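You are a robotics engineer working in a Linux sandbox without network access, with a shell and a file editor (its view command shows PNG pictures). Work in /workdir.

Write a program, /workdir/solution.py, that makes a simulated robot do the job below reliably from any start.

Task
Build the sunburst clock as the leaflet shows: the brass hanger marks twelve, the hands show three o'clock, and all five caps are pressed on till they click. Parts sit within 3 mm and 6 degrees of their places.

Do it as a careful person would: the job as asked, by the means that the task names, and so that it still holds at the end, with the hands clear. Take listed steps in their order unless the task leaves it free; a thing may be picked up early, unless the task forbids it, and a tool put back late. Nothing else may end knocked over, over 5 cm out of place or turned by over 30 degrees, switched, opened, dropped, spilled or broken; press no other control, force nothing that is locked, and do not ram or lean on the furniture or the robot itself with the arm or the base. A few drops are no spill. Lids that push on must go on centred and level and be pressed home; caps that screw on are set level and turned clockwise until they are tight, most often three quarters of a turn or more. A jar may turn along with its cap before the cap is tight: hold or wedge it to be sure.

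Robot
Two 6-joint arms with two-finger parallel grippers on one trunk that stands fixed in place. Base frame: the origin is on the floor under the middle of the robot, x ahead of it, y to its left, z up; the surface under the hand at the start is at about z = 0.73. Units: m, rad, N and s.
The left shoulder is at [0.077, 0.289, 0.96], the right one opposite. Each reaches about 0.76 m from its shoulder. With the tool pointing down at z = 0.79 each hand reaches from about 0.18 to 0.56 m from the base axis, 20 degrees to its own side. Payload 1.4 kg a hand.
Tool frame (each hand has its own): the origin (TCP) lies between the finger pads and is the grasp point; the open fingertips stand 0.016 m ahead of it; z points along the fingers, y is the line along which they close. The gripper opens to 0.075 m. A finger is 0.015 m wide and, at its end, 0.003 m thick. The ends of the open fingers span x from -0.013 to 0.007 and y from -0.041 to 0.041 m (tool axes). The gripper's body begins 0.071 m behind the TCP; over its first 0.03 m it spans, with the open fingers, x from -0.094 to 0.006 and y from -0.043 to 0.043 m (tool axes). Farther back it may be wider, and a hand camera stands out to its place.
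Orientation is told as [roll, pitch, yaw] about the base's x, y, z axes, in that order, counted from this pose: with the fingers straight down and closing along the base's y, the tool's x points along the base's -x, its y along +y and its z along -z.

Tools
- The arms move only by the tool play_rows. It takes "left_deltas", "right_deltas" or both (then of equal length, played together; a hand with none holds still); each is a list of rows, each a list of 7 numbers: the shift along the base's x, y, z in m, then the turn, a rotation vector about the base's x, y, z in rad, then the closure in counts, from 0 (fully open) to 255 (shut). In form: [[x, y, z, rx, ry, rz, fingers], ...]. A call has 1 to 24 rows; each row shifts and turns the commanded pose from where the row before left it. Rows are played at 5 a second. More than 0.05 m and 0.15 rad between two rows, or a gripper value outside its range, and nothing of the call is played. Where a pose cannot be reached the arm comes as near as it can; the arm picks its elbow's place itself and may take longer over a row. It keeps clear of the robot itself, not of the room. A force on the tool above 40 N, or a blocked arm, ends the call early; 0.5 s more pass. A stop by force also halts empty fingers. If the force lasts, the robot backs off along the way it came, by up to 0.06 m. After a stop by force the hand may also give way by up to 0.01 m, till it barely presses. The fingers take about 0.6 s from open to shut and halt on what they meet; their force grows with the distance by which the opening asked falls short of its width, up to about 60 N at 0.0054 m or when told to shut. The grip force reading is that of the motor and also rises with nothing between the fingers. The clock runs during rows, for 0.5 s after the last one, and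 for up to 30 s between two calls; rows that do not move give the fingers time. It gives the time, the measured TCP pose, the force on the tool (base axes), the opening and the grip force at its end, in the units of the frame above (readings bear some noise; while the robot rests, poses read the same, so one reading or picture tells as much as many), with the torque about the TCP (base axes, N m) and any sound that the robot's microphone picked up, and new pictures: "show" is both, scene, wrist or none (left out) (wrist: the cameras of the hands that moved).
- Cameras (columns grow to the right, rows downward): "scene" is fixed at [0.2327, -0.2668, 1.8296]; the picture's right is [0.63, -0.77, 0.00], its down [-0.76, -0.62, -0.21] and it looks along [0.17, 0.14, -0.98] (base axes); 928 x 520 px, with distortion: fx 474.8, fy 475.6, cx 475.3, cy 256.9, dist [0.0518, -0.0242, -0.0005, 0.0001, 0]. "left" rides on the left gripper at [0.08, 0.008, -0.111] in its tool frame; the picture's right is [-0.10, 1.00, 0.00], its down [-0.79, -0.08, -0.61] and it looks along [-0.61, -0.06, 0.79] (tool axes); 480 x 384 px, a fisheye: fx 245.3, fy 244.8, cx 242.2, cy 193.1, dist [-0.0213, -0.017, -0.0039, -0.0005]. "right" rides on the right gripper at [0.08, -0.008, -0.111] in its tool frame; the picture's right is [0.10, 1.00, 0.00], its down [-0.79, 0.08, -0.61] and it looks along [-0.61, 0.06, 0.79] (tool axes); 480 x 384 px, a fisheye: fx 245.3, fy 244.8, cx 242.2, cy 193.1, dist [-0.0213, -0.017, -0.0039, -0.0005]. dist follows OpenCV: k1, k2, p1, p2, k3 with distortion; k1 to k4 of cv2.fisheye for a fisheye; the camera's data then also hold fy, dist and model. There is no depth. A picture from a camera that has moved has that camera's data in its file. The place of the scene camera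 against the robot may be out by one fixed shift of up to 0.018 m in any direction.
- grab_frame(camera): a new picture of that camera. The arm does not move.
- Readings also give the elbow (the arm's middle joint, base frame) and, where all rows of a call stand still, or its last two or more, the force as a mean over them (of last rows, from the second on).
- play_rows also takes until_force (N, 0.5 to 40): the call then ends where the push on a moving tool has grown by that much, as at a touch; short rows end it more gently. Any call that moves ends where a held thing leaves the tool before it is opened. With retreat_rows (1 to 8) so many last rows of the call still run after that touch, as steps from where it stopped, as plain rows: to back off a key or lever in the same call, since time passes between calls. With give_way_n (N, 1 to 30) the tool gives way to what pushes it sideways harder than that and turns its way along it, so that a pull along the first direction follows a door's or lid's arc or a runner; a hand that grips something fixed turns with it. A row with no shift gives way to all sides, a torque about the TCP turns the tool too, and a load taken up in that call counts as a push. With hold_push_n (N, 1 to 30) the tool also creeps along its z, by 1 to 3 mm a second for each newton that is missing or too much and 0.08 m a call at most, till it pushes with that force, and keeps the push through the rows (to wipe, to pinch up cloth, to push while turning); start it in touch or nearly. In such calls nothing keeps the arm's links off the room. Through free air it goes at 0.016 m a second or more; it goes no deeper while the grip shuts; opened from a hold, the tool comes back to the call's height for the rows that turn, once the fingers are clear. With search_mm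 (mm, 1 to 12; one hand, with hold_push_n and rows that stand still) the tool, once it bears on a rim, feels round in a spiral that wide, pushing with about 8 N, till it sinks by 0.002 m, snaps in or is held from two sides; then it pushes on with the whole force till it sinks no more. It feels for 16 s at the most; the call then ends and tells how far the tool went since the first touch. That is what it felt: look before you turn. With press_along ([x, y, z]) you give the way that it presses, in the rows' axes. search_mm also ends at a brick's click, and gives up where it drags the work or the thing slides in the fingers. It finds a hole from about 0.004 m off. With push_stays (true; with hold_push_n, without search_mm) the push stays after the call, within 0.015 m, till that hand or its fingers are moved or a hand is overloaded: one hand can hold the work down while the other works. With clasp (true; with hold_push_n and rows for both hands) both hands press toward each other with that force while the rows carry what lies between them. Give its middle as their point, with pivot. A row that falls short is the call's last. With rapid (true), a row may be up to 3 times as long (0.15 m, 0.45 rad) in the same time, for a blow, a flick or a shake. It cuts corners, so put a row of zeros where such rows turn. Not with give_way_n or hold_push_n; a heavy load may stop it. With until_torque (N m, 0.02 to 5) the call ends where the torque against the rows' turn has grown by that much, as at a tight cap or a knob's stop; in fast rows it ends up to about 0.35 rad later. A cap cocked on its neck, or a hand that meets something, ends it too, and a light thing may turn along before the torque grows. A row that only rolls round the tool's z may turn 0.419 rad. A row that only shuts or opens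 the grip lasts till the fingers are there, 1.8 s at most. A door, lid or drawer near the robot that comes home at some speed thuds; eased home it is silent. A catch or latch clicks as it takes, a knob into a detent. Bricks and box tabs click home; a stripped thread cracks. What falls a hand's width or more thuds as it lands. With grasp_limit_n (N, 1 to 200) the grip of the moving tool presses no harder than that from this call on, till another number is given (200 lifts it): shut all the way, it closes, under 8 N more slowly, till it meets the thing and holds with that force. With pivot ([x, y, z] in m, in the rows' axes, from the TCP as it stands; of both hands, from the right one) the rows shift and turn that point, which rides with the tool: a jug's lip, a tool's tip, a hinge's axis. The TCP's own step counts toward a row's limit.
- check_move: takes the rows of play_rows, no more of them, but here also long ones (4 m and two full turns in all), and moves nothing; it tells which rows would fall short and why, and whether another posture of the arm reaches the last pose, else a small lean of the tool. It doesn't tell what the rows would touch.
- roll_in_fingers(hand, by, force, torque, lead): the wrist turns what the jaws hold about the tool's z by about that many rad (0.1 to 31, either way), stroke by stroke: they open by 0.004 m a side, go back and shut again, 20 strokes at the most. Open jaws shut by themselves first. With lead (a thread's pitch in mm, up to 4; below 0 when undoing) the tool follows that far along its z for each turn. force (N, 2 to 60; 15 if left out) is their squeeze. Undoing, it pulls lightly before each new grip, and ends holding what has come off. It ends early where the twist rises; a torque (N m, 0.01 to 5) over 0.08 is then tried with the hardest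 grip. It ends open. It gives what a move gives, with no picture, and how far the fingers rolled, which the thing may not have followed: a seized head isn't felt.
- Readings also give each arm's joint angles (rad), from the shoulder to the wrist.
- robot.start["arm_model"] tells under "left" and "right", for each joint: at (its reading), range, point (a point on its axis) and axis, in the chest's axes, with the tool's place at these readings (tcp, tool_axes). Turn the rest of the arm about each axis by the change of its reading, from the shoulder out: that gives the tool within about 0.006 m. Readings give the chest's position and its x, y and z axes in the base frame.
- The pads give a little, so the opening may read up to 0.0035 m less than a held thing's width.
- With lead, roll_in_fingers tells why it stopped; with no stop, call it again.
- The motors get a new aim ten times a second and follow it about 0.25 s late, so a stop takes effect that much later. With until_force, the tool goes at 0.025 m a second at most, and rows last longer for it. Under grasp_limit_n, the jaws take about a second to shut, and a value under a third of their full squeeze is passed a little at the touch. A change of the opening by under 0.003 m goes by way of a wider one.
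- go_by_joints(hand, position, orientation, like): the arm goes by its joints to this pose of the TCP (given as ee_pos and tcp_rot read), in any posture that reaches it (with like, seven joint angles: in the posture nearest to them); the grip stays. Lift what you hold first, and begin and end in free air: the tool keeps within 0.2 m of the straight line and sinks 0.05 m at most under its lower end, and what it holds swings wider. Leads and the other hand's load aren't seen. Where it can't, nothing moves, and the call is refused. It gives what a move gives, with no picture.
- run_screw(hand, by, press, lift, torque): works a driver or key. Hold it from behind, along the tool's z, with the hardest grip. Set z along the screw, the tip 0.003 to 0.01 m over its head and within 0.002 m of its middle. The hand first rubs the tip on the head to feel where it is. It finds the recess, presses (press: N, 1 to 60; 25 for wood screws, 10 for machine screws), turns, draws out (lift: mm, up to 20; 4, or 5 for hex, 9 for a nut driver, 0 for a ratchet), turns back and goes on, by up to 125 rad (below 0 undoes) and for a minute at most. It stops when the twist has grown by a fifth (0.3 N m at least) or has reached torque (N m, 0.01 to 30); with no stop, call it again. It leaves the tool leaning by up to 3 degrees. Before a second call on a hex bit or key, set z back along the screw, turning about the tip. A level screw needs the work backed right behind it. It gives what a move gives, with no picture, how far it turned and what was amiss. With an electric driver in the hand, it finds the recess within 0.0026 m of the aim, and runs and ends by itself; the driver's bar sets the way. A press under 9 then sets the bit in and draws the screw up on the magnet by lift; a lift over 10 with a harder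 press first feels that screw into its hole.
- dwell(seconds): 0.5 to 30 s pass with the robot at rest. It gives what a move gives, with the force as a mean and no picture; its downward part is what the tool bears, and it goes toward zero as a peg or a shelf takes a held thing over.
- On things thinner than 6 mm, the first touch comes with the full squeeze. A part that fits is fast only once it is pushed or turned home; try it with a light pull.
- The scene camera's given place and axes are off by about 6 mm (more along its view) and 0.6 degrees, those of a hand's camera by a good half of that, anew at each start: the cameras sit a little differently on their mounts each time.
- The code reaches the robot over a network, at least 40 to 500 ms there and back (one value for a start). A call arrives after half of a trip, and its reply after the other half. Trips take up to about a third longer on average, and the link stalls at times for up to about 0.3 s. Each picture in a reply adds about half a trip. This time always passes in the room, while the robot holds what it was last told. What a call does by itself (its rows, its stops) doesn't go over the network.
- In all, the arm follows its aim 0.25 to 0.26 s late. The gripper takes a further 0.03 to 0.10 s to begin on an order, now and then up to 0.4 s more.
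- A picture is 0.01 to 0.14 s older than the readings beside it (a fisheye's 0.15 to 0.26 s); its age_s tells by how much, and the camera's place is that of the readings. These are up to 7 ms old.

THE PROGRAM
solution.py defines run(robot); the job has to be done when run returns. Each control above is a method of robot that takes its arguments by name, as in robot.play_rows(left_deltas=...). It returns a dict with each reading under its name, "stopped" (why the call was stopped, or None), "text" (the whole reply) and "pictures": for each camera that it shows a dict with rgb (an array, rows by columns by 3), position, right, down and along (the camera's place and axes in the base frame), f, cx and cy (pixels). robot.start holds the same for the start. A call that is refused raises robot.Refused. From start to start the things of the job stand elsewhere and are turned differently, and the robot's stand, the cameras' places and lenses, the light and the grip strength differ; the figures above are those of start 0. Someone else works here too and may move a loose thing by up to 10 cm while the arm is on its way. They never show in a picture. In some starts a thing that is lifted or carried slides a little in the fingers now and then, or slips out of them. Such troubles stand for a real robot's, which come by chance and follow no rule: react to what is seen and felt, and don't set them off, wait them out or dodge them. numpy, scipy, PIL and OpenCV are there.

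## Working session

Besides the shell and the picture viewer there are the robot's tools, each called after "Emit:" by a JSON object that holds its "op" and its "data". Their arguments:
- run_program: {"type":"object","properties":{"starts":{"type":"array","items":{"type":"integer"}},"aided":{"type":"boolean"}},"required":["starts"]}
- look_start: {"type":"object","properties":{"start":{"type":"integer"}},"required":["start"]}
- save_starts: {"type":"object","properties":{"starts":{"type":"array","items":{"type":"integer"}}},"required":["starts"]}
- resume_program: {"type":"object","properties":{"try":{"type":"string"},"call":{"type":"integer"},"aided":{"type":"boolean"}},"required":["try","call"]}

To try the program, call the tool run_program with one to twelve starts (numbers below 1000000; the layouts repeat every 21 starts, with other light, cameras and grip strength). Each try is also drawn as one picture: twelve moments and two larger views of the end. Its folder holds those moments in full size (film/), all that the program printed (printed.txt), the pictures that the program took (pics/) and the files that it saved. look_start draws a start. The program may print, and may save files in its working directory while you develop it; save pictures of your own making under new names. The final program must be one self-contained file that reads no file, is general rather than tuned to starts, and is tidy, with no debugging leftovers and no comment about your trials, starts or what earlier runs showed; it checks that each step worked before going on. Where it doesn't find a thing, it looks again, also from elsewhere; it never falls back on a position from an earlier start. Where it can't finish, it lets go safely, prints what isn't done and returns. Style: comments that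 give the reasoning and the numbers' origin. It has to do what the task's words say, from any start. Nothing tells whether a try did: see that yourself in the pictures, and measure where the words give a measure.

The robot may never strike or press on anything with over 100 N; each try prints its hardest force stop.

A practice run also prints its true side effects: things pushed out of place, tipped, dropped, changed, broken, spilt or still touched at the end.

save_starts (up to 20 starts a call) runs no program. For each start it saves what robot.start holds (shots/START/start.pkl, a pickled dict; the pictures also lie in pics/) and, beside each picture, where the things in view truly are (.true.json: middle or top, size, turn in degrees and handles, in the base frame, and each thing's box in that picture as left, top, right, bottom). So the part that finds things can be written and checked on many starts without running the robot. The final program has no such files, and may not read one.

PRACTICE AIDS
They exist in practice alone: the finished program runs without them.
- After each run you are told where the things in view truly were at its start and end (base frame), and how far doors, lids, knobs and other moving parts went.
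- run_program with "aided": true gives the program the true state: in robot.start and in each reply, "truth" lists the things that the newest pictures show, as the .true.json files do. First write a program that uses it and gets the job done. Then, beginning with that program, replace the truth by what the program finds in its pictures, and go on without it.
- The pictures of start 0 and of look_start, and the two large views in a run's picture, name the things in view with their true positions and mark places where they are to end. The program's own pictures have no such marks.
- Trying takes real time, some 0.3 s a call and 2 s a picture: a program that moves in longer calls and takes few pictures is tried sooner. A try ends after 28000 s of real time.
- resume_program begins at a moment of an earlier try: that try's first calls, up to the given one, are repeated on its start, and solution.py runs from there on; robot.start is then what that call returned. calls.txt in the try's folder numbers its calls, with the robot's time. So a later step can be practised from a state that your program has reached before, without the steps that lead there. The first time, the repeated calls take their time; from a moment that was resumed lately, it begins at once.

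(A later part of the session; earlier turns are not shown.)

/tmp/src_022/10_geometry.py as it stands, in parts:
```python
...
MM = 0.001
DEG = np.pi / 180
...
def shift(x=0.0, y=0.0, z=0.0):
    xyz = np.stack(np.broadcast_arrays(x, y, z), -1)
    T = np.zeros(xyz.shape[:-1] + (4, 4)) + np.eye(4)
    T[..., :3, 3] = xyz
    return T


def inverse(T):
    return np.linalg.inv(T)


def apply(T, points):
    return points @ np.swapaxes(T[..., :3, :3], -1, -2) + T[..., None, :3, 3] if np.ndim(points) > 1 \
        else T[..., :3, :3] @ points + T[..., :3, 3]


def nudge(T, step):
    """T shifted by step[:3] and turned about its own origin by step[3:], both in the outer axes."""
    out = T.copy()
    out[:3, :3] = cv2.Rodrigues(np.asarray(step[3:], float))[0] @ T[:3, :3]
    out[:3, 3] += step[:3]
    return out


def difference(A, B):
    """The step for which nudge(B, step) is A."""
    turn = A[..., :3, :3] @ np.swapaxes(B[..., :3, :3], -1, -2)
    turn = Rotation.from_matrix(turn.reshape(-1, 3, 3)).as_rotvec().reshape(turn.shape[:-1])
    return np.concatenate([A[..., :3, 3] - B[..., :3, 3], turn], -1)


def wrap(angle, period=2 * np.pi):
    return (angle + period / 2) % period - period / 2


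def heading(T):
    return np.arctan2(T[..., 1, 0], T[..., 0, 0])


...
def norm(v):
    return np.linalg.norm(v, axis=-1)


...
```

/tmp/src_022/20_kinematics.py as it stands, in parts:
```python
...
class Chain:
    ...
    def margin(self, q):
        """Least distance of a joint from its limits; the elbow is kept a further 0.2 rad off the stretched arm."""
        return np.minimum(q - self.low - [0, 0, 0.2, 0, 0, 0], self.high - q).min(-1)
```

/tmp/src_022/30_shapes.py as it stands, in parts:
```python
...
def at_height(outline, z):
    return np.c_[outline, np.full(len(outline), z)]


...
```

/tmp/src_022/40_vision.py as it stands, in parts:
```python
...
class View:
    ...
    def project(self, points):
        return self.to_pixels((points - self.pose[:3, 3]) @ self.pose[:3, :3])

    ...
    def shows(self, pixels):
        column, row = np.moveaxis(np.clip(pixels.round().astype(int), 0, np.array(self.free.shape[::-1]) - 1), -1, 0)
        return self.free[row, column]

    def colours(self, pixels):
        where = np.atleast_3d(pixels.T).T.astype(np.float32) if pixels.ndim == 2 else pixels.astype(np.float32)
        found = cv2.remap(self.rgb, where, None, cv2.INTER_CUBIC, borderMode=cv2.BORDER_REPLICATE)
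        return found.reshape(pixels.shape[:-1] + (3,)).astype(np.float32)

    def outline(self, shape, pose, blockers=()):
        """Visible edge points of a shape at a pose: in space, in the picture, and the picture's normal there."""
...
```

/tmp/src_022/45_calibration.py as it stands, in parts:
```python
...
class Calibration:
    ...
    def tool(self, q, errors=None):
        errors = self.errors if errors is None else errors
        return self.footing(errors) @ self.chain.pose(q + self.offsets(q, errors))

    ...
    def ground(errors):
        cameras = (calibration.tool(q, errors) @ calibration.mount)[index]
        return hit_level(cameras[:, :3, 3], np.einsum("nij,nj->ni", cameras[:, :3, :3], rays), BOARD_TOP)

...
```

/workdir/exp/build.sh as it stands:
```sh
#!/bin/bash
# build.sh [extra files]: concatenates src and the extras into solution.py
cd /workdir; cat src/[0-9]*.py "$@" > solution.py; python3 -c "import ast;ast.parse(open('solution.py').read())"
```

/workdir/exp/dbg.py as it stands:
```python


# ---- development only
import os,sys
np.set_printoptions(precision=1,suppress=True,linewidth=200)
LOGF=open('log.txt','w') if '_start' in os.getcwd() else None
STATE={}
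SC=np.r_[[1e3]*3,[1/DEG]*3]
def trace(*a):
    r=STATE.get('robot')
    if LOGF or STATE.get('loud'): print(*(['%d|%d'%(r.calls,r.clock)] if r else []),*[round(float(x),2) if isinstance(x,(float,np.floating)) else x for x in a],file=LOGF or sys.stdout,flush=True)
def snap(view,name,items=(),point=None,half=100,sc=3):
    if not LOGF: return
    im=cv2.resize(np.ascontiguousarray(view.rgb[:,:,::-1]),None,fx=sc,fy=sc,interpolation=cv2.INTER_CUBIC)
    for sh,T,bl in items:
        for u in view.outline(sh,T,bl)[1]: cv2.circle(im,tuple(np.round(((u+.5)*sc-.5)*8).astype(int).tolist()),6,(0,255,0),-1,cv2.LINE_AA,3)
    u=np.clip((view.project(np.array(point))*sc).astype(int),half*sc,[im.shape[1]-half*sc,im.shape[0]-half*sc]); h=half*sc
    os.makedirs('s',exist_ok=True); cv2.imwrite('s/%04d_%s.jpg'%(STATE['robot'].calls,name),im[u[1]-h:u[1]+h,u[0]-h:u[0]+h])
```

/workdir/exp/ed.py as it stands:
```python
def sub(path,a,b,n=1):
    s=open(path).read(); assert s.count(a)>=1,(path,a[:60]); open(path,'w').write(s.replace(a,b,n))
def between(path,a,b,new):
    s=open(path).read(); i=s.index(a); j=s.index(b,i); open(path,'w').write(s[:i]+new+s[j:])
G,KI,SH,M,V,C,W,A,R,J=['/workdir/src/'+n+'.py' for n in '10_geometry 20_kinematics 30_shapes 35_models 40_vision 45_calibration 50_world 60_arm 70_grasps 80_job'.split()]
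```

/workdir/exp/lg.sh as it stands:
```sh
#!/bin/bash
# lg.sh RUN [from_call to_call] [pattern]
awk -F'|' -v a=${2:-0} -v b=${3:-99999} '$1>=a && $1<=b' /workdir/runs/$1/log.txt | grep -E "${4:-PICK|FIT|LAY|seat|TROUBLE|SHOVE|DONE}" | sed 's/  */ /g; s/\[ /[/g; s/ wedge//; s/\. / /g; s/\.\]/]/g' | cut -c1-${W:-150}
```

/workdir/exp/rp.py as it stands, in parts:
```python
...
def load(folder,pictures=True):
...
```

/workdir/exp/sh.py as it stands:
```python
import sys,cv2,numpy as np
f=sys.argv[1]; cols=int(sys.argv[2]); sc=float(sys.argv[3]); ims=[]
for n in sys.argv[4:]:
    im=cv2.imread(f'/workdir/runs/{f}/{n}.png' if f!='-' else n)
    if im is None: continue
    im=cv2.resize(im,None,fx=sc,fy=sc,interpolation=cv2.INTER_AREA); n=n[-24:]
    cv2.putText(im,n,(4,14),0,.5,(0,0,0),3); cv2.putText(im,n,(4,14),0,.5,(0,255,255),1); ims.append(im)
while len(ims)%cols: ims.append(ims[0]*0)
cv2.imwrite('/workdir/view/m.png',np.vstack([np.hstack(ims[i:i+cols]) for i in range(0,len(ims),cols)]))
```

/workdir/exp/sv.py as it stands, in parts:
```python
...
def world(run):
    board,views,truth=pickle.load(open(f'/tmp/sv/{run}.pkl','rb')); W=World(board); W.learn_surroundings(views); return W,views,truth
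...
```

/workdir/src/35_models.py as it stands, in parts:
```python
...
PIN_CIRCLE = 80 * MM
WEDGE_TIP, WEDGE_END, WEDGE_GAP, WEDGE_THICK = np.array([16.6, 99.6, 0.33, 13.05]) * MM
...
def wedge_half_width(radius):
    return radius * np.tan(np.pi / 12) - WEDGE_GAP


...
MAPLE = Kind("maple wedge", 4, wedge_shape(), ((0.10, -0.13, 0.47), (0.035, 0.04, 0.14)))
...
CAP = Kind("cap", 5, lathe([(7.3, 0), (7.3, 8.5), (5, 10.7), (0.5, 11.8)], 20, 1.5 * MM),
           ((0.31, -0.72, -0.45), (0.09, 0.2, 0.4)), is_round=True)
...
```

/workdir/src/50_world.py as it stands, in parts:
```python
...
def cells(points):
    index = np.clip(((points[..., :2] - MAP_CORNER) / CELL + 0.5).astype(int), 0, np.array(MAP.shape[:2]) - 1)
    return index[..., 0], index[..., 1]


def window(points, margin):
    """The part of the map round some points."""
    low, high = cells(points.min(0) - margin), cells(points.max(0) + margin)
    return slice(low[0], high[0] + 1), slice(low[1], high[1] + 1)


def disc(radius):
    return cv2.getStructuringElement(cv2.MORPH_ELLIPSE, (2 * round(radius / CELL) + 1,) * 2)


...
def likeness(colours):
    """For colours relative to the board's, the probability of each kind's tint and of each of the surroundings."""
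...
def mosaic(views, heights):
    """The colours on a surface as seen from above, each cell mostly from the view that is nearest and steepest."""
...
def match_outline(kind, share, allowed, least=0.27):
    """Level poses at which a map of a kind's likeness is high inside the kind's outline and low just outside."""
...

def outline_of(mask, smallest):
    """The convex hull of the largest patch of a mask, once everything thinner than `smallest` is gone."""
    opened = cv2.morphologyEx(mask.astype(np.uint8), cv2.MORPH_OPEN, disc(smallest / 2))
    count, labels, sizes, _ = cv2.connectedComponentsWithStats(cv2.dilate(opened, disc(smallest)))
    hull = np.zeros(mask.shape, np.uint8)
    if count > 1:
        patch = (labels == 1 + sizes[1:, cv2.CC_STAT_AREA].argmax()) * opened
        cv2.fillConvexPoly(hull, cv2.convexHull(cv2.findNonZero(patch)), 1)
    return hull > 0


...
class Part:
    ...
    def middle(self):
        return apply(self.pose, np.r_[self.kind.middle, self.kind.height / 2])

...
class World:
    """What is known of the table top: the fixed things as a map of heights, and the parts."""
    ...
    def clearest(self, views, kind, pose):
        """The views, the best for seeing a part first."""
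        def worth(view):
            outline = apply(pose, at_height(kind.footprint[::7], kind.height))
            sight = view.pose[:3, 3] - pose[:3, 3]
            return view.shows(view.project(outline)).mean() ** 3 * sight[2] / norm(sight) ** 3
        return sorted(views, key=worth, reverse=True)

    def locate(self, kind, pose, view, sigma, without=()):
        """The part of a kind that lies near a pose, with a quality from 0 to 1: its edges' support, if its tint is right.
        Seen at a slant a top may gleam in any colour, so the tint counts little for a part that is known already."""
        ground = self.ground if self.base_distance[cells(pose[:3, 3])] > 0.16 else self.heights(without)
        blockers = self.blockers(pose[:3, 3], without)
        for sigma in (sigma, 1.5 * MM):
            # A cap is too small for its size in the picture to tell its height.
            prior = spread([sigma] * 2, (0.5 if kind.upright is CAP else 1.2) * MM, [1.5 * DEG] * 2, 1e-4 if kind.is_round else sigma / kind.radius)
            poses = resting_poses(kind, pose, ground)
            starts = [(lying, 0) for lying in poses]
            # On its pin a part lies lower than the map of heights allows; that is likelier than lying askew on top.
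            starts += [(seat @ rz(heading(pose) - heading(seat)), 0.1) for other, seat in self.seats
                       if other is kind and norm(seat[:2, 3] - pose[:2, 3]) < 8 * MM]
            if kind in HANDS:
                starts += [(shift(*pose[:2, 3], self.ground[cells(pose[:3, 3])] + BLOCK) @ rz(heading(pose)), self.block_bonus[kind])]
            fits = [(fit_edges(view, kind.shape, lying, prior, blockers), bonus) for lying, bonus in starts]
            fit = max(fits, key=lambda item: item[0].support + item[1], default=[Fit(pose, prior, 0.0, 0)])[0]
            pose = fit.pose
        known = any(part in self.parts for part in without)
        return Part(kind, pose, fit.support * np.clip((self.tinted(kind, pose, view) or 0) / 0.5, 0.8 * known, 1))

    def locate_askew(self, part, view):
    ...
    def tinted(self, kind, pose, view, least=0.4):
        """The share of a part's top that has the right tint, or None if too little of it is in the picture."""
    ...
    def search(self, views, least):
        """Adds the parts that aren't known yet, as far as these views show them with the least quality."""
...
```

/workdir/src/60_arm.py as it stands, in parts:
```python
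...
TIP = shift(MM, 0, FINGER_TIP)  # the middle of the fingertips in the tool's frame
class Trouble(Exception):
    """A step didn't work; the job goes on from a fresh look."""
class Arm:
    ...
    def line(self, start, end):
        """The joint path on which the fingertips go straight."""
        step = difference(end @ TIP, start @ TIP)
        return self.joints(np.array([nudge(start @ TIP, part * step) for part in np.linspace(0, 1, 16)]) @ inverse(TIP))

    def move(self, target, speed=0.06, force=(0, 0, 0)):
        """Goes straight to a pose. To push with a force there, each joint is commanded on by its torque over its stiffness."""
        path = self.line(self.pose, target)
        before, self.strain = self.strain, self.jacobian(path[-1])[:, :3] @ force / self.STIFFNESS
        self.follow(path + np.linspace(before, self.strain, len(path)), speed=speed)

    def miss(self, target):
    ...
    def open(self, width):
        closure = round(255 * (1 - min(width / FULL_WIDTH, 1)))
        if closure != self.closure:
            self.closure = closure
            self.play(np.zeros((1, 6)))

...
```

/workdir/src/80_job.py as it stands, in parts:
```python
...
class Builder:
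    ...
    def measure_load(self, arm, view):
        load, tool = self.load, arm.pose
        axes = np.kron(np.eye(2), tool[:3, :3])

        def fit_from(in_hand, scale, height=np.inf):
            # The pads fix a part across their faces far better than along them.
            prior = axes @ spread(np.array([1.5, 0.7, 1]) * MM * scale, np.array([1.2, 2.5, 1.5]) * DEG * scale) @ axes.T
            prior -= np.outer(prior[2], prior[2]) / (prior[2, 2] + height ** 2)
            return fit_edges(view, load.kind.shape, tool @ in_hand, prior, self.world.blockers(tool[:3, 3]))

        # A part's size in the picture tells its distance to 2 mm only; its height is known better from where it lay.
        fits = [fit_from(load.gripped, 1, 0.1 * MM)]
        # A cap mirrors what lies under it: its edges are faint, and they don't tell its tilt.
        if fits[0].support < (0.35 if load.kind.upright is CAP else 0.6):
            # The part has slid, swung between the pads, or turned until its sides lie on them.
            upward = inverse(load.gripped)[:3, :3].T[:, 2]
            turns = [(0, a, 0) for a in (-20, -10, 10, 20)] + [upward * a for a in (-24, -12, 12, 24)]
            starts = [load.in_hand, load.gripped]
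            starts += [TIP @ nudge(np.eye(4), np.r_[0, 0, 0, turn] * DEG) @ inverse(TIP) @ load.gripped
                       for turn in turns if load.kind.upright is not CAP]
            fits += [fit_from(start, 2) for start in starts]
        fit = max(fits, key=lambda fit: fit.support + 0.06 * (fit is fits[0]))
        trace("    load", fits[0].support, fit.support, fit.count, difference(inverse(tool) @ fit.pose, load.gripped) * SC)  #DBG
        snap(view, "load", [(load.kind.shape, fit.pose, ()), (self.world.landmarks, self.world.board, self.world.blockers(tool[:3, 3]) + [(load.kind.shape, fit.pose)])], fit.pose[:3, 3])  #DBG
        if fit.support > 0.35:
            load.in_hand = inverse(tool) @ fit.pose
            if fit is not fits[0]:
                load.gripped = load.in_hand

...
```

View /workdir/view/m.png

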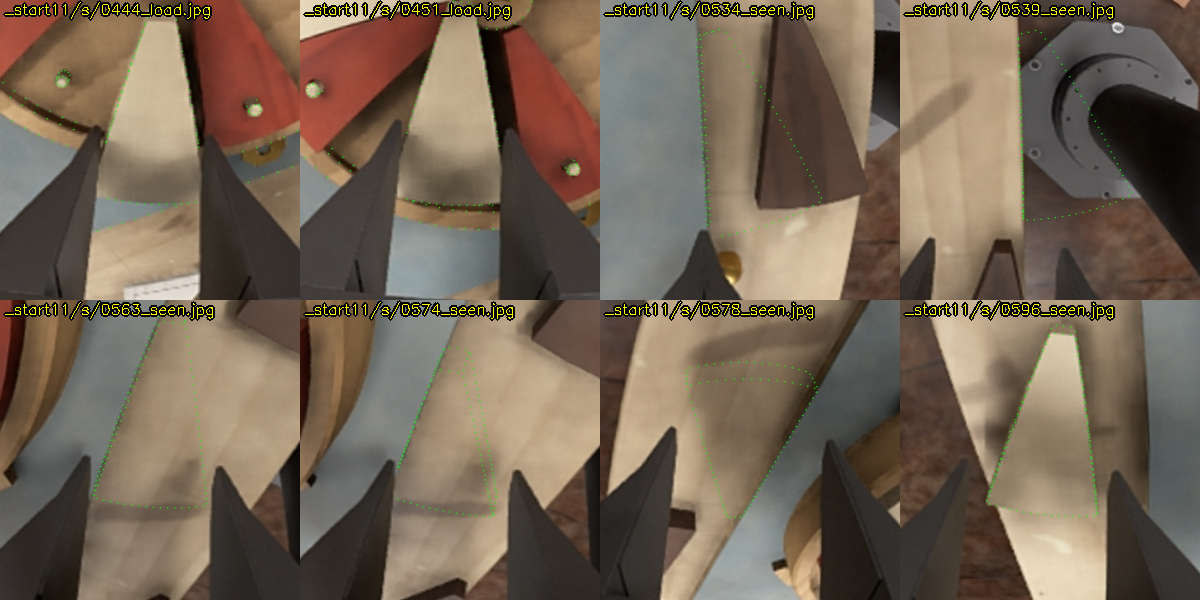

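```bash
cd /workdir/exp; cat ../src/20_kinematics.py | sed -n 4,60p; ./lg.sh 022_start11 0 440 'gone|found maple' | cut -c1-80 | head -40;  ./lg.sh 022_start11 1120 1131 '.' | cut -c1-140;  ./lg.sh 022_start2 520 533 '.' | cut -c1-140
```

```text
class Chain:
    """Closed-form kinematics of one arm, with its sizes taken from robot.start["arm_model"].

    Joints: azimuth, shoulder, elbow (0 when stretched), wrist pitch, wrist side, roll.
    """

    def __init__(self, start, side):
        model = start["arm_model"][side]
        real = [0, 1, 3, 4, 5, 6]
        point = np.array(model["point"])[real] + start["chest position"]
        axis = np.array(model["axis"])[real]
        tool = shift(*(np.array(model["tcp"]) + start["chest position"]))
        tool[:3, :3] = np.array(model["tool_axes"]).T
        # The side and roll axes cross in the wrist's middle.
        wrist = point[5] + axis[5] * ((point[4] - point[5]) @ axis[5])
        self.root = np.r_[point[0, :2], point[1, 2]]
        self.offset = norm(point[1] - self.root)
        self.links = norm(np.diff([point[1], point[2], point[3], wrist], axis=0))
        self.tcp = -apply(inverse(tool), wrist)
        at = self.joints(tool)
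        spare = np.array(model["range"])[real] - np.array(model["at"])[real, None]
        half = np.diff(spare)[:, 0] / 2
        self.low = np.r_[-2.0, at[1], 0.0, at[3], -half[4:]] + spare[:, 0] * [0, 1, 0, 1, 0, 0]
        self.high = np.r_[2.0, at[1:4] + spare[1:4, 1], half[4:]]

    def pose(self, q):
        q = np.moveaxis(q, -1, 0)
        T = shift(*self.root) @ rz(q[0]) @ shift(self.offset)
        for angle, length in zip(q[1:4], self.links):
            T = T @ ry(angle) @ shift(z=length)
        return T @ rx(q[4]) @ rz(q[5]) @ shift(*self.tcp)

    def joints(self, T):
        """Elbow-up joint angles; out of reach the elbow comes out below 0."""
        wrist = apply(T, -self.tcp) - self.root
        azimuth = np.arctan2(wrist[..., 1], wrist[..., 0])
        R = rz(-azimuth) @ T
        pitch = np.arctan2(R[..., 0, 2], R[..., 2, 2]) % (2 * np.pi)
        a, b, c = self.links
        r = np.hypot(wrist[..., 0], wrist[..., 1]) - self.offset - c * np.sin(pitch)
        z = wrist[..., 2] - c * np.cos(pitch)
        cosine = (r * r + z * z - a * a - b * b) / (2 * a * b)
        elbow = np.where(cosine > 1, 1 - cosine, np.arccos(np.clip(cosine, -1, 1)))
        shoulder = np.arctan2(r, z) - np.arctan2(b * np.sin(elbow), a + b * np.cos(elbow))
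        return np.stack([azimuth, shoulder, elbow, pitch - shoulder - elbow,
                         -np.arcsin(np.clip(R[..., 1, 2], -1, 1)), np.arctan2(R[..., 1, 0], R[..., 1, 1])], -1)

    def margin(self, q):
        """Least distance of a joint from its limits; the elbow is kept a further 0.2 rad off the stretched arm."""
        return np.minimum(q - self.low - [0, 0, 0.2, 0, 0, 0], self.high - q).min(-1)
46|75 found maple [661.8 171.1 736.9] 0.8 False
46|75 found maple [459.9 220.8 745.8] 0.79 False
46|75 found maple [342.5 -601.3 743 ] 0.77 False
46|75 found maple [259.4 170.7 736.2] 0.47 False
46|75 found maple [309.4 -285.2 741.6] 0.43 False
46|75 found maple [254.1 -32.2 736.6] 0.38 False
46|75 found maple [272.2 -675.6 736.8] 0.3 False
46|75 found maple [259 -299.9 736.9] 0.28 False
123|206 gone padauk [529.1 20.1 746 ]
399|704 found maple [265 151.9 736.2] 0.21 False
399|704 found maple [279.8 266.6 737.2] 0.21 False
399|704 found maple [253.8 257.5 736.8] 0.1 False
399|704 found maple [278.8 181.6 736.6] 0.06 False
399|704 found maple [308.4 261.2 736.2] 0.05 False
403|715 found maple [619.6 196.5 748.2] 0.48 False
403|715 found maple [304 49.6 736.7] 0.42 True
403|715 found maple [613.7 235 745.7] 0.32 False
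403|715 found maple [573.8 417.5 736.1] 0.3 False
403|715 found maple [500.1 233.2 740.8] 0.26 True
405|719 found maple [304.1 7.3 740.1] 0.66 False
405|719 found maple [305 -14.2 740.7] 0.54 True
405|719 found maple [304.1 30.6 740.6] 0.45 True
405|719 found maple [442.8 238.3 736.5] 0.25 False
405|719 found maple [634.9 100.3 742.9] 0.11 True
1120|2027 look None None [-0 0 0 -0 -0 -0]
1120|2027 postures [419.8 -400.1 746.3] [69.1 39.4 41.6 69.1 69.7 69.3 58.5 58.1 40.4 55.5 56 ]
1120|2027 seen lying cap 0.7 [0.1 -1 -0.9 -0.3 -0.9 66.3]
1120|2027 PICK lying cap [419.7 -401.2 746.1] right cost 4.8 risk 0.8 fine lean 26.0 turn 0.0 z 1.5 w 13.0 27.0
1123|2036 look 0.48 165 [-0.6 -0.7 -0.1 0.2 0.2 -0.2]
1123|2036 postures [420.5 -402.6 746 ] [50.6 36.7 31.3 49 34.9 45.6 38.2 30.6 28.7 63.2 63.5]
1123|2036 seen lying cap 0.64 [0.2 0.9 1 0.1 1 -68.4]
1123|2036 PICK lying cap [420.1 -400.8 747.1] right cost 5.45 risk 1.45 fine lean 45.0 turn 0.0 z 1.5 w 13.0 27.0
1126|2044 look None None [-0 0 0 -0 0 -0]
1126|2044 postures [419.1 -400.8 746.7] [68.6 36.8 36.6 68.6 60.3 60.4 58.9 58.7 58.4 52.7 53.3]
1126|2044 seen lying cap 0.69 [-0.8 -0.1 -0.5 -0.8 -1.3 0.9]
1126|2044 miss [1.4 -0.7 -2.5]
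1127|2046 miss [2.5 -0.7 2.3]
1128|2048 miss [2.6 -0.5 2.2]
1129|2049 TROUBLE the right arm stopped: stopped in row 5 (right hand): the force on the tool passed its limit at 40 N (the readings are fro
520|866 gripped 41.0 [0.3 0 0 ]
522|869 look 0.59 158 [-0 0.2 -0.3 -0.2 -0.1 0.3]
522|869 load 0.77 0.77 105 [-0.4 0.2 0 0.3 -0.3 -0 ]
522|869 FIT walnut at 11 0.97
524|874 look 0.66 173 [-1 -2.1 0.7 0.2 -0.1 -0.1]
524|874 load 0.44 0.61 104 [-0.4 1.5 -0 -5.5 0.2 0.3]
524|874 miss [3.8 -1.2 0.6]
525|876 miss [1.8 1.5 3.1]
526|879 miss [-1.5 -0.1 -2.6]
527|880 miss [-0.8 0 -0.7]
527|880 slot [0.6 -0.4 0.7 -0.2 0.1 -0 ] 9.29
529|882 look 0.67 170 [-1.1 0.3 -0.5 0.3 -0.1 0.2]
529|882 load 0.52 0.8 52 [-0.1 -0.9 0.9 3.6 -18.8 1.2]
529|882 miss [-2.9 -4 1 ]
530|886 miss [-12.6 -5.1 -4.5]
531|887 TROUBLE the right arm stopped: stopped in row 4 (right hand): the force on the tool passed its limit at 40 N (the readings are from 
533|891 LAY walnut [440 -420 739] cost 1.33 onward 0.29 spare 70.67
```

```bash
cd /workdir/exp; python3 - <<'EOF'
import rp,numpy as np
for run,calls,name in (('022_start2',(522,524,529),'walnut'),('022_start11',(441,444,451,456,478),'maple')):
  L=rp.load('/workdir/runs/'+run,False)
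  for i in calls:
    r=L[i][2]; j=i
    while 'right_ee_pos' not in L[j][2]: j-=1
    p=np.array(L[j][2]['right_ee_pos'])
    t=min([t for t in r['truth'] if name in t['name']],key=lambda t:np.linalg.norm(np.array(t['centre'])-p)); print(i,p,{k:v for k,v in t.items() if k!='box'})
EOF
grep -h " load " ../runs/022_start*/log.txt | wc -l; grep " load " ../runs/022_start*/log.txt | sed 's/[][]/ /g; s/.*022_//; s/\/log.txt:/ /' | awk '($11>8||$11<-8){print $1,$2,$4,$5,$6,"|",$7,$8,$9,$10,$11,$12}' | cut -c1-80 | head -50; OMP_NUM_THREADS=1 python3 sv.py 022_start11;  python3 sh.py - 4 0.5 ../runs/022_start2/s/0522_load.jpg ../runs/022_start2/s/0524_load.jpg ../runs/022_start2/s/0529_load.jpg ../runs/022_start11/s/0441_load.jpg
```

```text
522 [0.3955 0.0036 0.7889] {'name': 'walnut clock wedge', 'centre': [0.392, 0.0, 0.764], 'size': [0.083, 0.051, 0.014], 'yaw': -59.0, 'tilt': 0, 'foot_top_z': [0.757, 0.771]}
524 [ 0.5328 -0.1379  0.8028] {'name': 'walnut clock wedge', 'centre': [0.522, -0.153, 0.783], 'size': [0.083, 0.051, 0.014], 'yaw': 30.0, 'tilt': 2, 'foot_top_z': [0.775, 0.791]}
529 [ 0.5286 -0.141   0.7983] {'name': 'walnut clock wedge', 'centre': [0.519, -0.156, 0.777], 'size': [0.083, 0.051, 0.014], 'yaw': 31.0, 'tilt': 5, 'foot_top_z': [0.768, 0.787]}
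441 [0.3782 0.0515 0.7778] {'name': 'maple clock wedge', 'centre': [0.379, 0.041, 0.761], 'size': [0.083, 0.051, 0.014], 'yaw': 92.0, 'tilt': 0, 'foot_top_z': [0.754, 0.769]}
444 [ 0.5357 -0.2323  0.8005] {'name': 'maple clock wedge', 'centre': [0.524, -0.227, 0.789], 'size': [0.083, 0.051, 0.014], 'yaw': -28.0, 'tilt': 5, 'foot_top_z': [0.778, 0.799]}
451 [ 0.5088 -0.2284  0.7941] {'name': 'maple clock wedge', 'centre': [0.497, -0.224, 0.779], 'size': [0.083, 0.051, 0.014], 'yaw': -30.0, 'tilt': 6, 'foot_top_z': [0.767, 0.791]}
456 [ 0.5008 -0.2254  0.7938] {'name': 'maple clock wedge', 'centre': [0.489, -0.221, 0.779], 'size': [0.083, 0.051, 0.014], 'yaw': -30.0, 'tilt': 9, 'foot_top_z': [0.765, 0.793]}
478 [ 0.5064 -0.2219  0.7976] {'name': 'maple clock wedge', 'centre': [0.495, -0.217, 0.787], 'size': [0.083, 0.051, 0.014], 'yaw': -32.0, 'tilt': 29, 'foot_top_z': [0.76, 0.814]}
1668
start0 355|736 0.1 0.18 92 | 1.3 1.9 2.8 0.2 25.2 0.3
start11 425|761 0.48 0.59 70 | 5.5 0. 1.7 -0.3 18.5 0.7
start11 427|766 0.51 0.71 31 | -3.4 0.2 -0.6 -0.9 -9.8 0.
start11 444|798 0.56 0.7 78 | -4.2 0.3 4.5 -0.5 -17.1 -1.
start11 473|838 0.1 0.71 86 | 21.1 0.3 7. 0.4 11.2 -1.1
start11 478|847 0.36 0.59 37 | -1.6 -0.4 -7.1 -1. -27.5 2.1
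start11 767|1377 0.55 0.84 57 | 3.1 -0.4 -1.4 -0.3 -17.5 0.2
start13 241|456 0.16 0.41 107 | 1.2 0.7 4.3 3.4 17.5 -2.
start13 281|533 0.33 0.83 58 | -3.6 0.2 -2.6 -0.2 -28.1 -0.5
start13 306|582 0.33 0.82 60 | -2.8 0.1 -1.6 -0. -29.5 -0.2
start13 330|628 0.26 0.52 80 | -2.5 -0.1 1.4 -2.4 -22.7 -0.4
start13 335|639 0.55 0.9 55 | -0.2 0.3 -5.2 1.6 -19.6 0.4
start13 378|735 0.46 0.63 54 | -4.6 -0.1 5.8 0.6 -30.6 0.2
start13 397|777 0.29 0.82 56 | -3. -0.1 -2.8 -0.1 -39.1 0.6
start13 581|1154 0.23 0.82 59 | -2.7 -0.1 -2.4 0.4 -40.5 0.9
start13 675|1362 0.24 0.69 86 | -1.2 -0. 1.6 -0.2 -18.4 -4.1
start13 704|1420 0.33 0.77 87 | -2.2 -0.6 -1.6 0. -20.7 5.7
start13 709|1431 0.59 0.85 58 | -0.6 0.3 -0.9 0.3 -20.1 -1.6
start13 778|1576 0.36 0.83 85 | 2.9 -0.6 -1.4 1.7 10.8 4.6
start13 808|1639 0.23 0.64 86 | -0.6 -0.5 -0.5 0.4 -13.3 5.9
start13 837|1698 0.27 0.75 81 | -1.4 -0.4 -0.9 -0. -21.5 5.7
start13 842|1709 0.5 0.85 60 | -0. 0.2 -0.3 0.9 -19.2 -2.
start13 847|1719 0.76 0.76 57 | 0.7 0.1 0.3 2.2 -11. -2.6
start14 416|690 0.59 0.8 46 | 2.6 -0.9 -2.8 1.1 -19. 2.8
start14 479|803 0.44 0.61 77 | -1.4 0.3 1.4 2. -10. 1.6
start14 508|839 0.52 0.85 59 | 4.8 0.2 -1.6 -1.2 8.6 -0.4
start14 518|855 0.6 0.8 30 | 4. -0.8 -2.8 0.9 -18.2 2.4
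start14 523|866 0.37 0.79 65 | -5.1 0.6 2.9 -0.8 18.1 -1.2
start14 531|877 0.33 0.64 19 | 4.3 -0.4 -4.8 0.4 -12.5 0.2
start17 373|699 0.6 0.88 66 | 2. -0.7 -2.8 -0.3 -15.8 0.2
start17 540|1006 0.57 0.66 72 | 1. 0.7 -4.7 2.2 -13.8 0.7
start17 547|1021 0.44 0.7 66 | -4.3 -2.7 -4.7 -2.4 -10.5 0.8
start2 236|397 0.69 0.69 73 | -4.4 0. 0.8 0.7 -8.7 0.1
start2 378|627 0.6 0.86 37 | 1.7 -0.5 -2.6 -0.6 -19.1 0.2
start2 529|882 0.52 0.8 52 | -0.1 -0.9 0.9 3.6 -18.8 1.2
start2 560|934 0.58 0.87 37 | 2. -1. -1.5 -0.8 -19.9 -0.4
start4 208|423 0.16 0.39 61 | 3.2 1.3 2.6 1.5 -21.7 -3.2
start4 636|1302 0.54 0.86 55 | 0.6 -0.4 -0.6 -1.3 -13.7 0.6
start4 666|1361 0.59 0.72 70 | 4.6 0.8 -0.6 1.1 14.3 -0.3
start5 77|162 0.52 0.7 97 | 6.4 0.1 -2.7 0. 8.8 -0.9
start7 587|963 0.56 0.8 46 | 0.1 -0.2 -6.4 -0.5 -21.9 0.9
start9 307|515 0.43 0.54 96 | -2.8 1.2 3.1 -4. -8.6 2.2
start9 374|619 0.59 0.69 67 | -4.1 0.9 5.8 -2.6 -16.1 -1.5
start9 379|628 0.47 0.69 50 | 0.5 -0.9 -0.8 0.2 -13.4 2.3
start9 384|637 0.59 0.77 34 | -5.8 1. -3.8 0.1 -17.3 -0.7
22_11        MISS maple (287,-430); PHANTOM maple (259,170)q0.47 |  | (314,69)0.78 (609,93)0.78 (452,117)0.83 (370,242)0.79 (513,248)0.79
```

View /workdir/view/m.png

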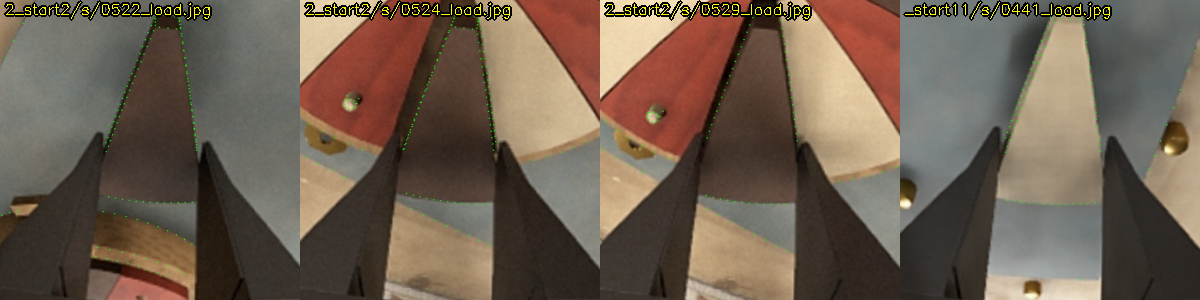

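```bash
cd /workdir/exp; cat > l6.py <<'EOF'
import rp,numpy as np,re,glob
rows=[]
for f in sorted(glob.glob('/workdir/runs/022_start*')):
    st=f.split('start')[1]
    if st in('0','13'): continue
    L=rp.load(f,False); kind=None; ctx=''; swung=False
    for l in open(f+'/log.txt'):
        m=re.search(r'PICK (\w+)',l)
        if m: kind=m[1]; ctx='pick'; swung=False; n=0
        if ' FIT ' in l: ctx='fit'
        if ' LAY ' in l: ctx='lay'
        if ' slot ' in l: ctx='slot'
        if ' drop ' in l: ctx='drop'
        if 'try sunk' in l: ctx='try'
        if ' load ' in l and kind in('padauk','maple','walnut','rosette','hour','minute'):
            i=int(l.split('|')[0]); v=[float(x) for x in re.sub(r'[][]',' ',l).split()[2:]]; j=i
            while 'right_ee_pos' not in L[j][2]: j-=1
            p=np.array(L[j][2][list(L[i][2]['pictures'])[0]+'_ee_pos']); ts=[t for t in L[i][2]['truth'] if kind in t['name']]
            if not ts: continue
            t=min(ts,key=lambda t:np.linalg.norm(np.array(t['centre'])-p))
            if np.linalg.norm(np.array(t['centre'])-p)>0.05: continue
            rows.append((st,i,kind[:3],ctx,swung,v,t['tilt']))
            if v[1]>v[0]+0.001 and abs(v[7])>5: swung=True
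import collections
for ctx in ('pick','fit','lay','try','slot','drop'):
    R=[r for r in rows if r[3]==ctx and not r[4]]
    for name,sel in (('first',[r for r in R if r[5][1]<=r[5][0]+.001]),('other',[r for r in R if r[5][1]>r[5][0]+.001])):
        if sel: print(ctx,name,len(sel),'true tilt',np.percentile([r[6] for r in sel],[50,90,100]),'fit pitch',np.percentile([abs(r[5][7]) for r in sel],[50,90,100]).round(1))
for r in rows:
    if not r[4] and (abs(r[5][7])>6 or r[6]>7 and r[3]!='pick'): print(*r[:4],r[5][:3],'roll,pitch',r[5][6:8],'true',r[6])
EOF
python3 l6.py
```

```text
pick first 227 true tilt [ 0.  8. 21.] fit pitch [0.3 0.8 3.9]
pick other 21 true tilt [ 1. 11. 23.] fit pitch [ 2.1  8.6 21.7]
fit first 217 true tilt [1. 2. 4.] fit pitch [0.4 1.  3. ]
fit other 8 true tilt [3.5 5.6 7. ] fit pitch [ 3.5 14.8 17.1]
lay first 100 true tilt [1. 2. 5.] fit pitch [0.3 0.9 2. ]
lay other 3 true tilt [2.  5.2 6. ] fit pitch [2.5 4.4 4.9]
try first 132 true tilt [1. 2. 2.] fit pitch [1.3 3.1 3.9]
try other 3 true tilt [1.  6.6 8. ] fit pitch [2.9 7.6 8.8]
slot first 182 true tilt [1. 2. 5.] fit pitch [0.3 1.4 8.7]
slot other 14 true tilt [1. 2. 5.] fit pitch [14.8 19.1 19.9]
drop first 7 true tilt [6.  7.4 8. ] fit pitch [4.2 4.8 5.3]
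11 425 map pick [0.48, 0.59, 70.0] roll,pitch [-0.3, 18.5] true 0
11 444 map fit [0.56, 0.7, 78.0] roll,pitch [-0.5, -17.1] true 5
11 767 wal slot [0.55, 0.84, 57.0] roll,pitch [-0.3, -17.5] true 1
14 416 wal slot [0.59, 0.8, 46.0] roll,pitch [1.1, -19.0] true 1
14 479 wal fit [0.44, 0.61, 77.0] roll,pitch [2.0, -10.0] true 1
15 98 pad pick [0.4, 0.68, 108.0] roll,pitch [-2.1, 8.0] true 0
15 339 map pick [0.23, 0.73, 86.0] roll,pitch [1.0, 7.4] true 7
17 373 wal slot [0.6, 0.88, 66.0] roll,pitch [-0.3, -15.8] true 2
17 540 wal fit [0.57, 0.66, 72.0] roll,pitch [2.2, -13.8] true 7
2 236 map slot [0.69, 0.69, 73.0] roll,pitch [0.7, -8.7] true 4
2 378 wal slot [0.6, 0.86, 37.0] roll,pitch [-0.6, -19.1] true 1
2 529 wal slot [0.52, 0.8, 52.0] roll,pitch [3.6, -18.8] true 5
2 560 wal slot [0.58, 0.87, 37.0] roll,pitch [-0.8, -19.9] true 1
4 208 map pick [0.16, 0.39, 61.0] roll,pitch [1.5, -21.7] true 0
4 636 wal slot [0.54, 0.86, 55.0] roll,pitch [-1.3, -13.7] true 1
5 77 pad try [0.52, 0.7, 97.0] roll,pitch [0.0, 8.8] true 8
5 387 map drop [0.84, 0.84, 72.0] roll,pitch [-1.6, -5.3] true 8
7 574 wal pick [0.43, 0.49, 68.0] roll,pitch [0.1, -6.3] true 1
9 307 map pick [0.43, 0.54, 96.0] roll,pitch [-4.0, -8.6] true 23
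9 374 map slot [0.59, 0.69, 67.0] roll,pitch [-2.6, -16.1] true 1
9 538 wal slot [0.55, 0.7, 72.0] roll,pitch [-0.2, -7.5] true 2
```

```bash
cd /workdir/exp; cat >> l6.py <<'EOF'
print()
for k in ('pad','map','wal','ros','hou','min'):
    R=[r for r in rows if r[2]==k and not r[4]]; print(k,len(R),np.percentile([r[5][0] for r in R],[0,3,10,25,50,90]).round(2))
for r in rows:
    if not r[4] and r[5][1]>r[5][0]+.001 and abs(r[5][7])<=6: print(*r[:4],*r[5][:3],'|',*r[5][3:],'true',r[6])
EOF
python3 l6.py | sed -n '/^$/,$p'
```

```text
pad 201 [0.15 0.52 0.62 0.65 0.7  0.77]
map 227 [0.16 0.56 0.65 0.72 0.77 0.87]
wal 309 [0.18 0.49 0.59 0.66 0.74 0.81]
ros 99 [0.41 0.44 0.46 0.48 0.58 0.63]
hou 29 [0.55 0.56 0.57 0.59 0.61 0.65]
min 49 [0.43 0.44 0.46 0.47 0.48 0.55]
11 187 pad pick 0.49 0.69 95.0 | 0.6 -0.9 -0.9 4.0 1.2 8.6 true 4
11 224 pad pick 0.53 0.77 118.0 | 1.3 0.3 -4.0 -1.9 4.5 0.8 true 11
14 167 pad try 0.59 0.69 97.0 | -0.4 0.3 -1.7 -0.1 -0.1 -0.4 true 1
14 820 ros fit 0.55 0.62 68.0 | -0.9 0.2 0.3 0.0 -0.7 -12.0 true 0
15 168 pad pick 0.4 0.63 90.0 | 4.0 1.5 -4.7 -6.6 -0.9 -6.6 true 1
15 600 wal slot 0.58 0.67 86.0 | 0.8 0.2 -2.1 -0.0 0.7 0.2 true 2
15 605 wal slot 0.52 0.61 87.0 | -1.6 0.0 1.9 -0.2 -1.1 0.0 true 2
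15 648 wal lay 0.42 0.77 57.0 | -0.7 0.2 -2.3 1.3 -0.1 1.3 true 1
17 521 wal pick 0.18 0.74 96.0 | -2.0 1.2 1.1 6.9 -0.3 6.7 true 1
2 315 map pick 0.37 0.52 60.0 | 1.4 -0.6 -3.0 2.2 -2.4 7.0 true 2
2 420 wal slot 0.56 0.63 86.0 | 0.4 0.0 -1.4 1.0 -0.1 -0.6 true 1
2 524 wal fit 0.44 0.61 104.0 | -0.4 1.5 -0.0 -5.5 0.2 0.3 true 2
20 81 pad pick 0.52 0.61 97.0 | 5.8 0.4 -0.8 -1.9 5.2 0.6 true 6
20 554 wal pick 0.49 0.67 94.0 | -6.1 -0.0 2.0 0.8 -0.1 0.2 true 0
20 581 wal pick 0.46 0.67 93.0 | -5.9 -0.1 1.4 -1.1 2.1 0.0 true 1
20 583 wal lay 0.54 0.7 95.0 | -1.5 0.2 2.6 0.1 -2.5 0.1 true 2
20 734 wal pick 0.5 0.69 94.0 | -6.2 -0.1 1.9 1.4 -0.4 0.2 true 0
4 169 pad pick 0.24 0.8 113.0 | -3.2 -0.8 1.4 -4.6 -3.4 -5.7 true 3
4 611 wal pick 0.59 0.72 74.0 | 0.4 0.0 -1.9 0.8 0.1 0.5 true 1
5 459 map pick 0.39 0.52 66.0 | -0.7 1.3 -0.3 -4.5 -0.7 -6.9 true 2
5 478 map fit 0.58 0.74 107.0 | 2.2 -0.4 -3.5 1.4 3.5 -1.4 true 4
5 795 wal lay 0.31 0.71 85.0 | -4.8 -0.2 5.7 3.7 -4.9 0.9 true 6
5 956 wal pick 0.5 0.68 92.0 | -7.3 0.0 2.3 1.0 -0.3 0.5 true 0
5 983 wal pick 0.47 0.64 94.0 | -6.4 -0.0 2.1 1.1 0.0 0.3 true 0
7 227 pad pick 0.15 0.67 101.0 | -4.2 2.7 4.5 15.0 -0.3 12.1 true 19
7 299 map fit 0.59 0.72 85.0 | 1.8 -0.6 -3.1 3.1 2.6 -1.2 true 5
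7 938 ros try 0.49 0.55 69.0 | 1.9 0.2 -0.7 0.1 -2.9 12.0 true 1
9 252 map fit 0.6 0.76 86.0 | 2.1 -0.5 -3.4 2.5 3.5 -0.5 true 3
9 487 wal slot 0.54 0.61 87.0 | 1.8 -0.1 -2.2 -1.0 1.1 -0.3 true 0
9 492 wal slot 0.54 0.67 85.0 | -1.8 0.2 2.1 0.6 -1.2 0.1 true 2
```

```bash
cd /workdir/exp; cat > e38.py <<'EOF'
from ed import *
between(J,'            # The part has slid, swung between the pads','        trace("    load"','''            # The part has slid, or turned until its sides lie on the pads.
            upward = inverse(load.gripped)[:3, :3].T[:, 2]
            starts = [load.in_hand, load.gripped]
            starts += [TIP @ nudge(np.eye(4), np.r_[0, 0, 0, upward * turn * DEG]) @ inverse(TIP) @ load.gripped
                       for turn in (-24, -12, 12, 24) if not load.kind.is_round and load.kind.upright is not CAP]
            fits += [fit_from(start, 2) for start in starts]
        # A freer fit gains up to 0.1 from shadows alone, and more by hiding edges behind other parts.
        fit = max(fits, key=lambda fit: fit.support * min((fit.count + 1) / (fits[0].count + 1), 1) + 0.11 * (fit is fits[0]))
''')
sub(A,'''        path = self.line(self.pose, target)
''','''        path = self.line(self.pose, target)
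        if norm(difference(self.correction @ self.calibration.tool(path[-1]), target)[:3]) > 8 * MM or self.chain.margin(path[-1]) < -0.3:
            raise Trouble(f"the {self.side} arm can't get there")
''')
sub(W,'''def outline_of(mask''','''def side_contrast(view, pose):
    """How much brighter a wedge's top is than what lies beside it (as a logarithm), on the side where that is least."""
    radius = np.linspace(25, 95, 15) * MM
    contrasts = []
    for side in (1, -1):
        inner, outer = (view.project(apply(pose, at_height(np.c_[radius - PIN_CIRCLE, side * (wedge_half_width(radius) + by)], WEDGE_THICK)))
                        for by in (-2.5 * MM, 2.5 * MM))
        ratio = (view.colours(inner)[:, 2].clip(0) + 8) / (view.colours(outer)[:, 2].clip(0) + 8)
        shown = view.shows(inner) & view.shows(outer)
        contrasts += [np.log(np.median(ratio[shown]))] if shown.sum() > 3 else []
    return min(contrasts, default=1)


def outline_of(mask''')
sub(W,'''        return Part(kind, pose, fit.support * np.clip((self.tinted(kind, pose, view) or 0) / 0.5, 0.8 * known, 1))
''','''        quality = fit.support * np.clip((self.tinted(kind, pose, view) or 0) / 0.5, 0.8 * known, 1)
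        # The table can be as pale as maple, and the board's edge and a shadow make half a wedge's outline.
        if kind is MAPLE:
            quality *= np.clip(side_contrast(view, pose) / 0.12, 0.45, 1)
        return Part(kind, pose, quality)
''')
EOF
python3 e38.py; ./build.sh exp/dbg.py; cat > mp1.py <<'EOF'
from sv import *
def one(run):
    W,views,truth=world(run); got=[]; rel=World.relocate
    def relocate(self,part,view):
        s=rel(self,part,view)
        if s.kind is MAPLE: got.append((s,view))
        return s
    World.relocate=relocate; W.search(views,0.35); World.relocate=rel; out=[]
    for s,v in got:
        real=any('maple' in t['name'] and norm(np.array(t['centre'][:2])-s.middle[:2])<0.025 and abs(wrap(heading(s.pose)-t['yaw']*DEG))<6*DEG for t in truth)
        c=side_contrast(v,s.pose); out.append((real,c,s.quality/np.clip(c/0.12,0.45,1)))
    return out
if __name__=='__main__':
    with mp.Pool(2) as P: R=np.array(sum(P.map(one,[os.path.basename(f)[:-4] for f in glob.glob('/tmp/sv/*.pkl')]),[]))
    np.set_printoptions(precision=2)
    for real in (1,0):
        A=R[(R[:,0]==real)&(R[:,2]>0.33)]; print(real,len(A),np.percentile(A[:,1],[0,2,5,10,25,50,75,90,100]))
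    print(R[(R[:,0]==0)&(R[:,2]>0.45)][:,1:].T)
EOF
OMP_NUM_THREADS=1 python3 mp1.py; OMP_NUM_THREADS=1 python3 sv.py | cut -d'|' -f1,2 | grep -v '^\S* *| *$'
```

```text
1 333 [0.02 0.15 0.18 0.21 0.31 0.43 0.53 0.62 0.73]
0 114 [-0.45 -0.25 -0.18 -0.13  0.01  0.05  0.11  0.39  0.64]
[[ 0.05  0.28 -0.27  0.42  0.52 -0.14  0.41  0.08  0.32 -0.14  0.64  0.06  0.02  0.04  0.01 -0.01 -0.45 -0.2   0.41  0.04  0.04  0.12  0.04  0.01  0.07  0.09  0.06  0.   -0.01 -0.11  0.34
   0.    0.    0.54  0.49  0.04  0.5   0.06  0.05 -0.2  -0.16  0.09  0.49  0.01 -0.15]
 [ 0.46  0.64  0.89  0.53  0.48  0.81  0.61  0.5   0.49  0.85  0.5   0.61  0.45  0.51  0.52  0.52  0.49  0.91  0.55  0.49  0.47  0.47  0.52  0.46  0.5   0.48  0.52  0.54  0.54  0.7   0.54
   0.53  0.51  0.54  0.54  0.48  0.48  0.45  0.48  0.55  0.62  0.48  0.49  0.47  0.46]]
20_4         off rosett(647,-141) d4 dz-3 q0.66 |  
22_5         off walnut(507,222) d1 dz-3 q0.87 |  
21_111       off maple (657,124) d5 dz-4 q0.58 |  
21_69        off maple (662,113) d5 dz-3 q0.64 |  
21_6         off maple (660,121) d5 dz-4 q0.63 |  
21_27        off maple (656,125) d5 dz-3 q0.52 |  
20_6         off maple (658,123) d5 dz-4 q0.62 |  
19_7         MISS maple (664,89) |  
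20_7          | map0.46 
20_9         off cap(663,-73) d15 dz0 q0.57 |  
22_9         off cap(662,-72) d16 dz0 q0.62 |  
19_9         off cap(662,-71) d16 dz0 q0.63 |  
19_10         | min0.43 
20_10         | min0.43 
22_11        MISS maple (287,-430) |  
20_12        off walnut(654,-443) d4 dz-3 q0.55 |  
22_17         | min0.48 
```

```bash
cd /workdir/exp; cat > mp2.py <<'EOF'
from sv import *
ims=[]
for run,c in (('022_start11',(.287,-.43)),('019_start7',(.664,.089))):
    W,views,truth=world(run); colours,seen=mosaic(views,W.ground+0.01); share=likeness(colours)
    br=cv2.morphologyEx(np.log(np.maximum(colours[...,2],0.03)),cv2.MORPH_TOPHAT,disc(24*MM)); m=share['pale']*np.clip(br/0.25-0.2,0,1)
    a=window(np.array([c]),0.09); g=lambda x:np.dstack([x[a]*255]*3)
    row=[colours[a][...,::-1]*110,g(share['pale']),g(m),g(W.in_play*1.)]
    vs=W.clearest(views,MAPLE,shift(*c,.73))[:2]
    row=[cv2.resize(r.clip(0,255).astype(np.uint8),(200,200)) for r in row]
    for v in vs:
        u=np.clip(v.project(np.array([*c,.74])).astype(int),80,[400,304]); row.append(cv2.resize(v.rgb[u[1]-80:u[1]+80,u[0]-80:u[0]+80,::-1],(200,200)))
    ims.append(np.hstack(row))
    for s,p in match_outline(MAPLE,m.astype(np.float32),seen&W.in_play):
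        P=Part(MAPLE,p)
        if norm(P.middle[:2]-c)<.06:
            p[2,3]=W.ground[cells(p[:3,3])]
            print(run,round(s,2),P.middle*1e3,heading(p)/DEG,[(round(r.quality,2),round(side_contrast(v,r.pose),2)) for v in W.clearest(views,MAPLE,p)[:2] for r in [W.relocate(Part(MAPLE,p),v)]])
    print([ (t['centre'],t['yaw']) for t in truth if 'maple' in t['name'] and norm(np.array(t['centre'][:2])-c)<.05])
cv2.imwrite('/workdir/view/m.png',np.vstack(ims))
EOF
OMP_NUM_THREADS=1 python3 mp2.py
```

```text
022_start11 0.49 [ 290.   -440.    736.52] -100.0 [(np.float64(0.9), np.float32(0.39)), (np.float64(0.78), np.float32(0.53))]
022_start11 0.47 [ 290.   -408.    736.52] 0.0 [(np.float64(0.1), np.float32(-0.01)), (np.float64(0.11), np.float32(0.01))]
022_start11 0.4 [ 266.   -482.    736.52] 80.0 [(np.float64(0.09), np.float32(0.01)), (np.float64(0.12), np.float32(0.01))]
022_start11 0.38 [ 266.   -424.    736.52] -69.99999999999999 [(np.float64(0.12), np.float32(-0.01)), (np.float64(0.11), np.float32(0.0))]
022_start11 0.36 [ 262.   -396.    736.52] 80.0 [(np.float64(0.15), np.float32(-0.04)), (np.float64(0.56), np.float32(0.35))]
022_start11 0.27 [ 266.   -454.    736.52] 80.0 [(np.float64(0.18), np.float32(-0.01)), (np.float64(0.19), np.float32(-0.04))]
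022_start11 0.27 [ 316.   -398.    736.52] -130.0 [(np.float64(0.06), np.float32(-0.03)), (np.float64(0.06), np.float32(-0.01))]
[([0.287, -0.434, 0.737], -106.0)]
019_start7 0.56 [672.    78.   736.52] -109.99999999999999 [(np.float64(0.19), np.float32(0.03)), (np.float64(0.51), np.float32(0.19))]
019_start7 0.41 [646.    68.   736.52] 0.0 [(np.float64(0.07), np.float32(0.0)), (np.float64(0.07), np.float32(0.02))]
[([0.661, 0.089, 0.74], -123.0)]
```

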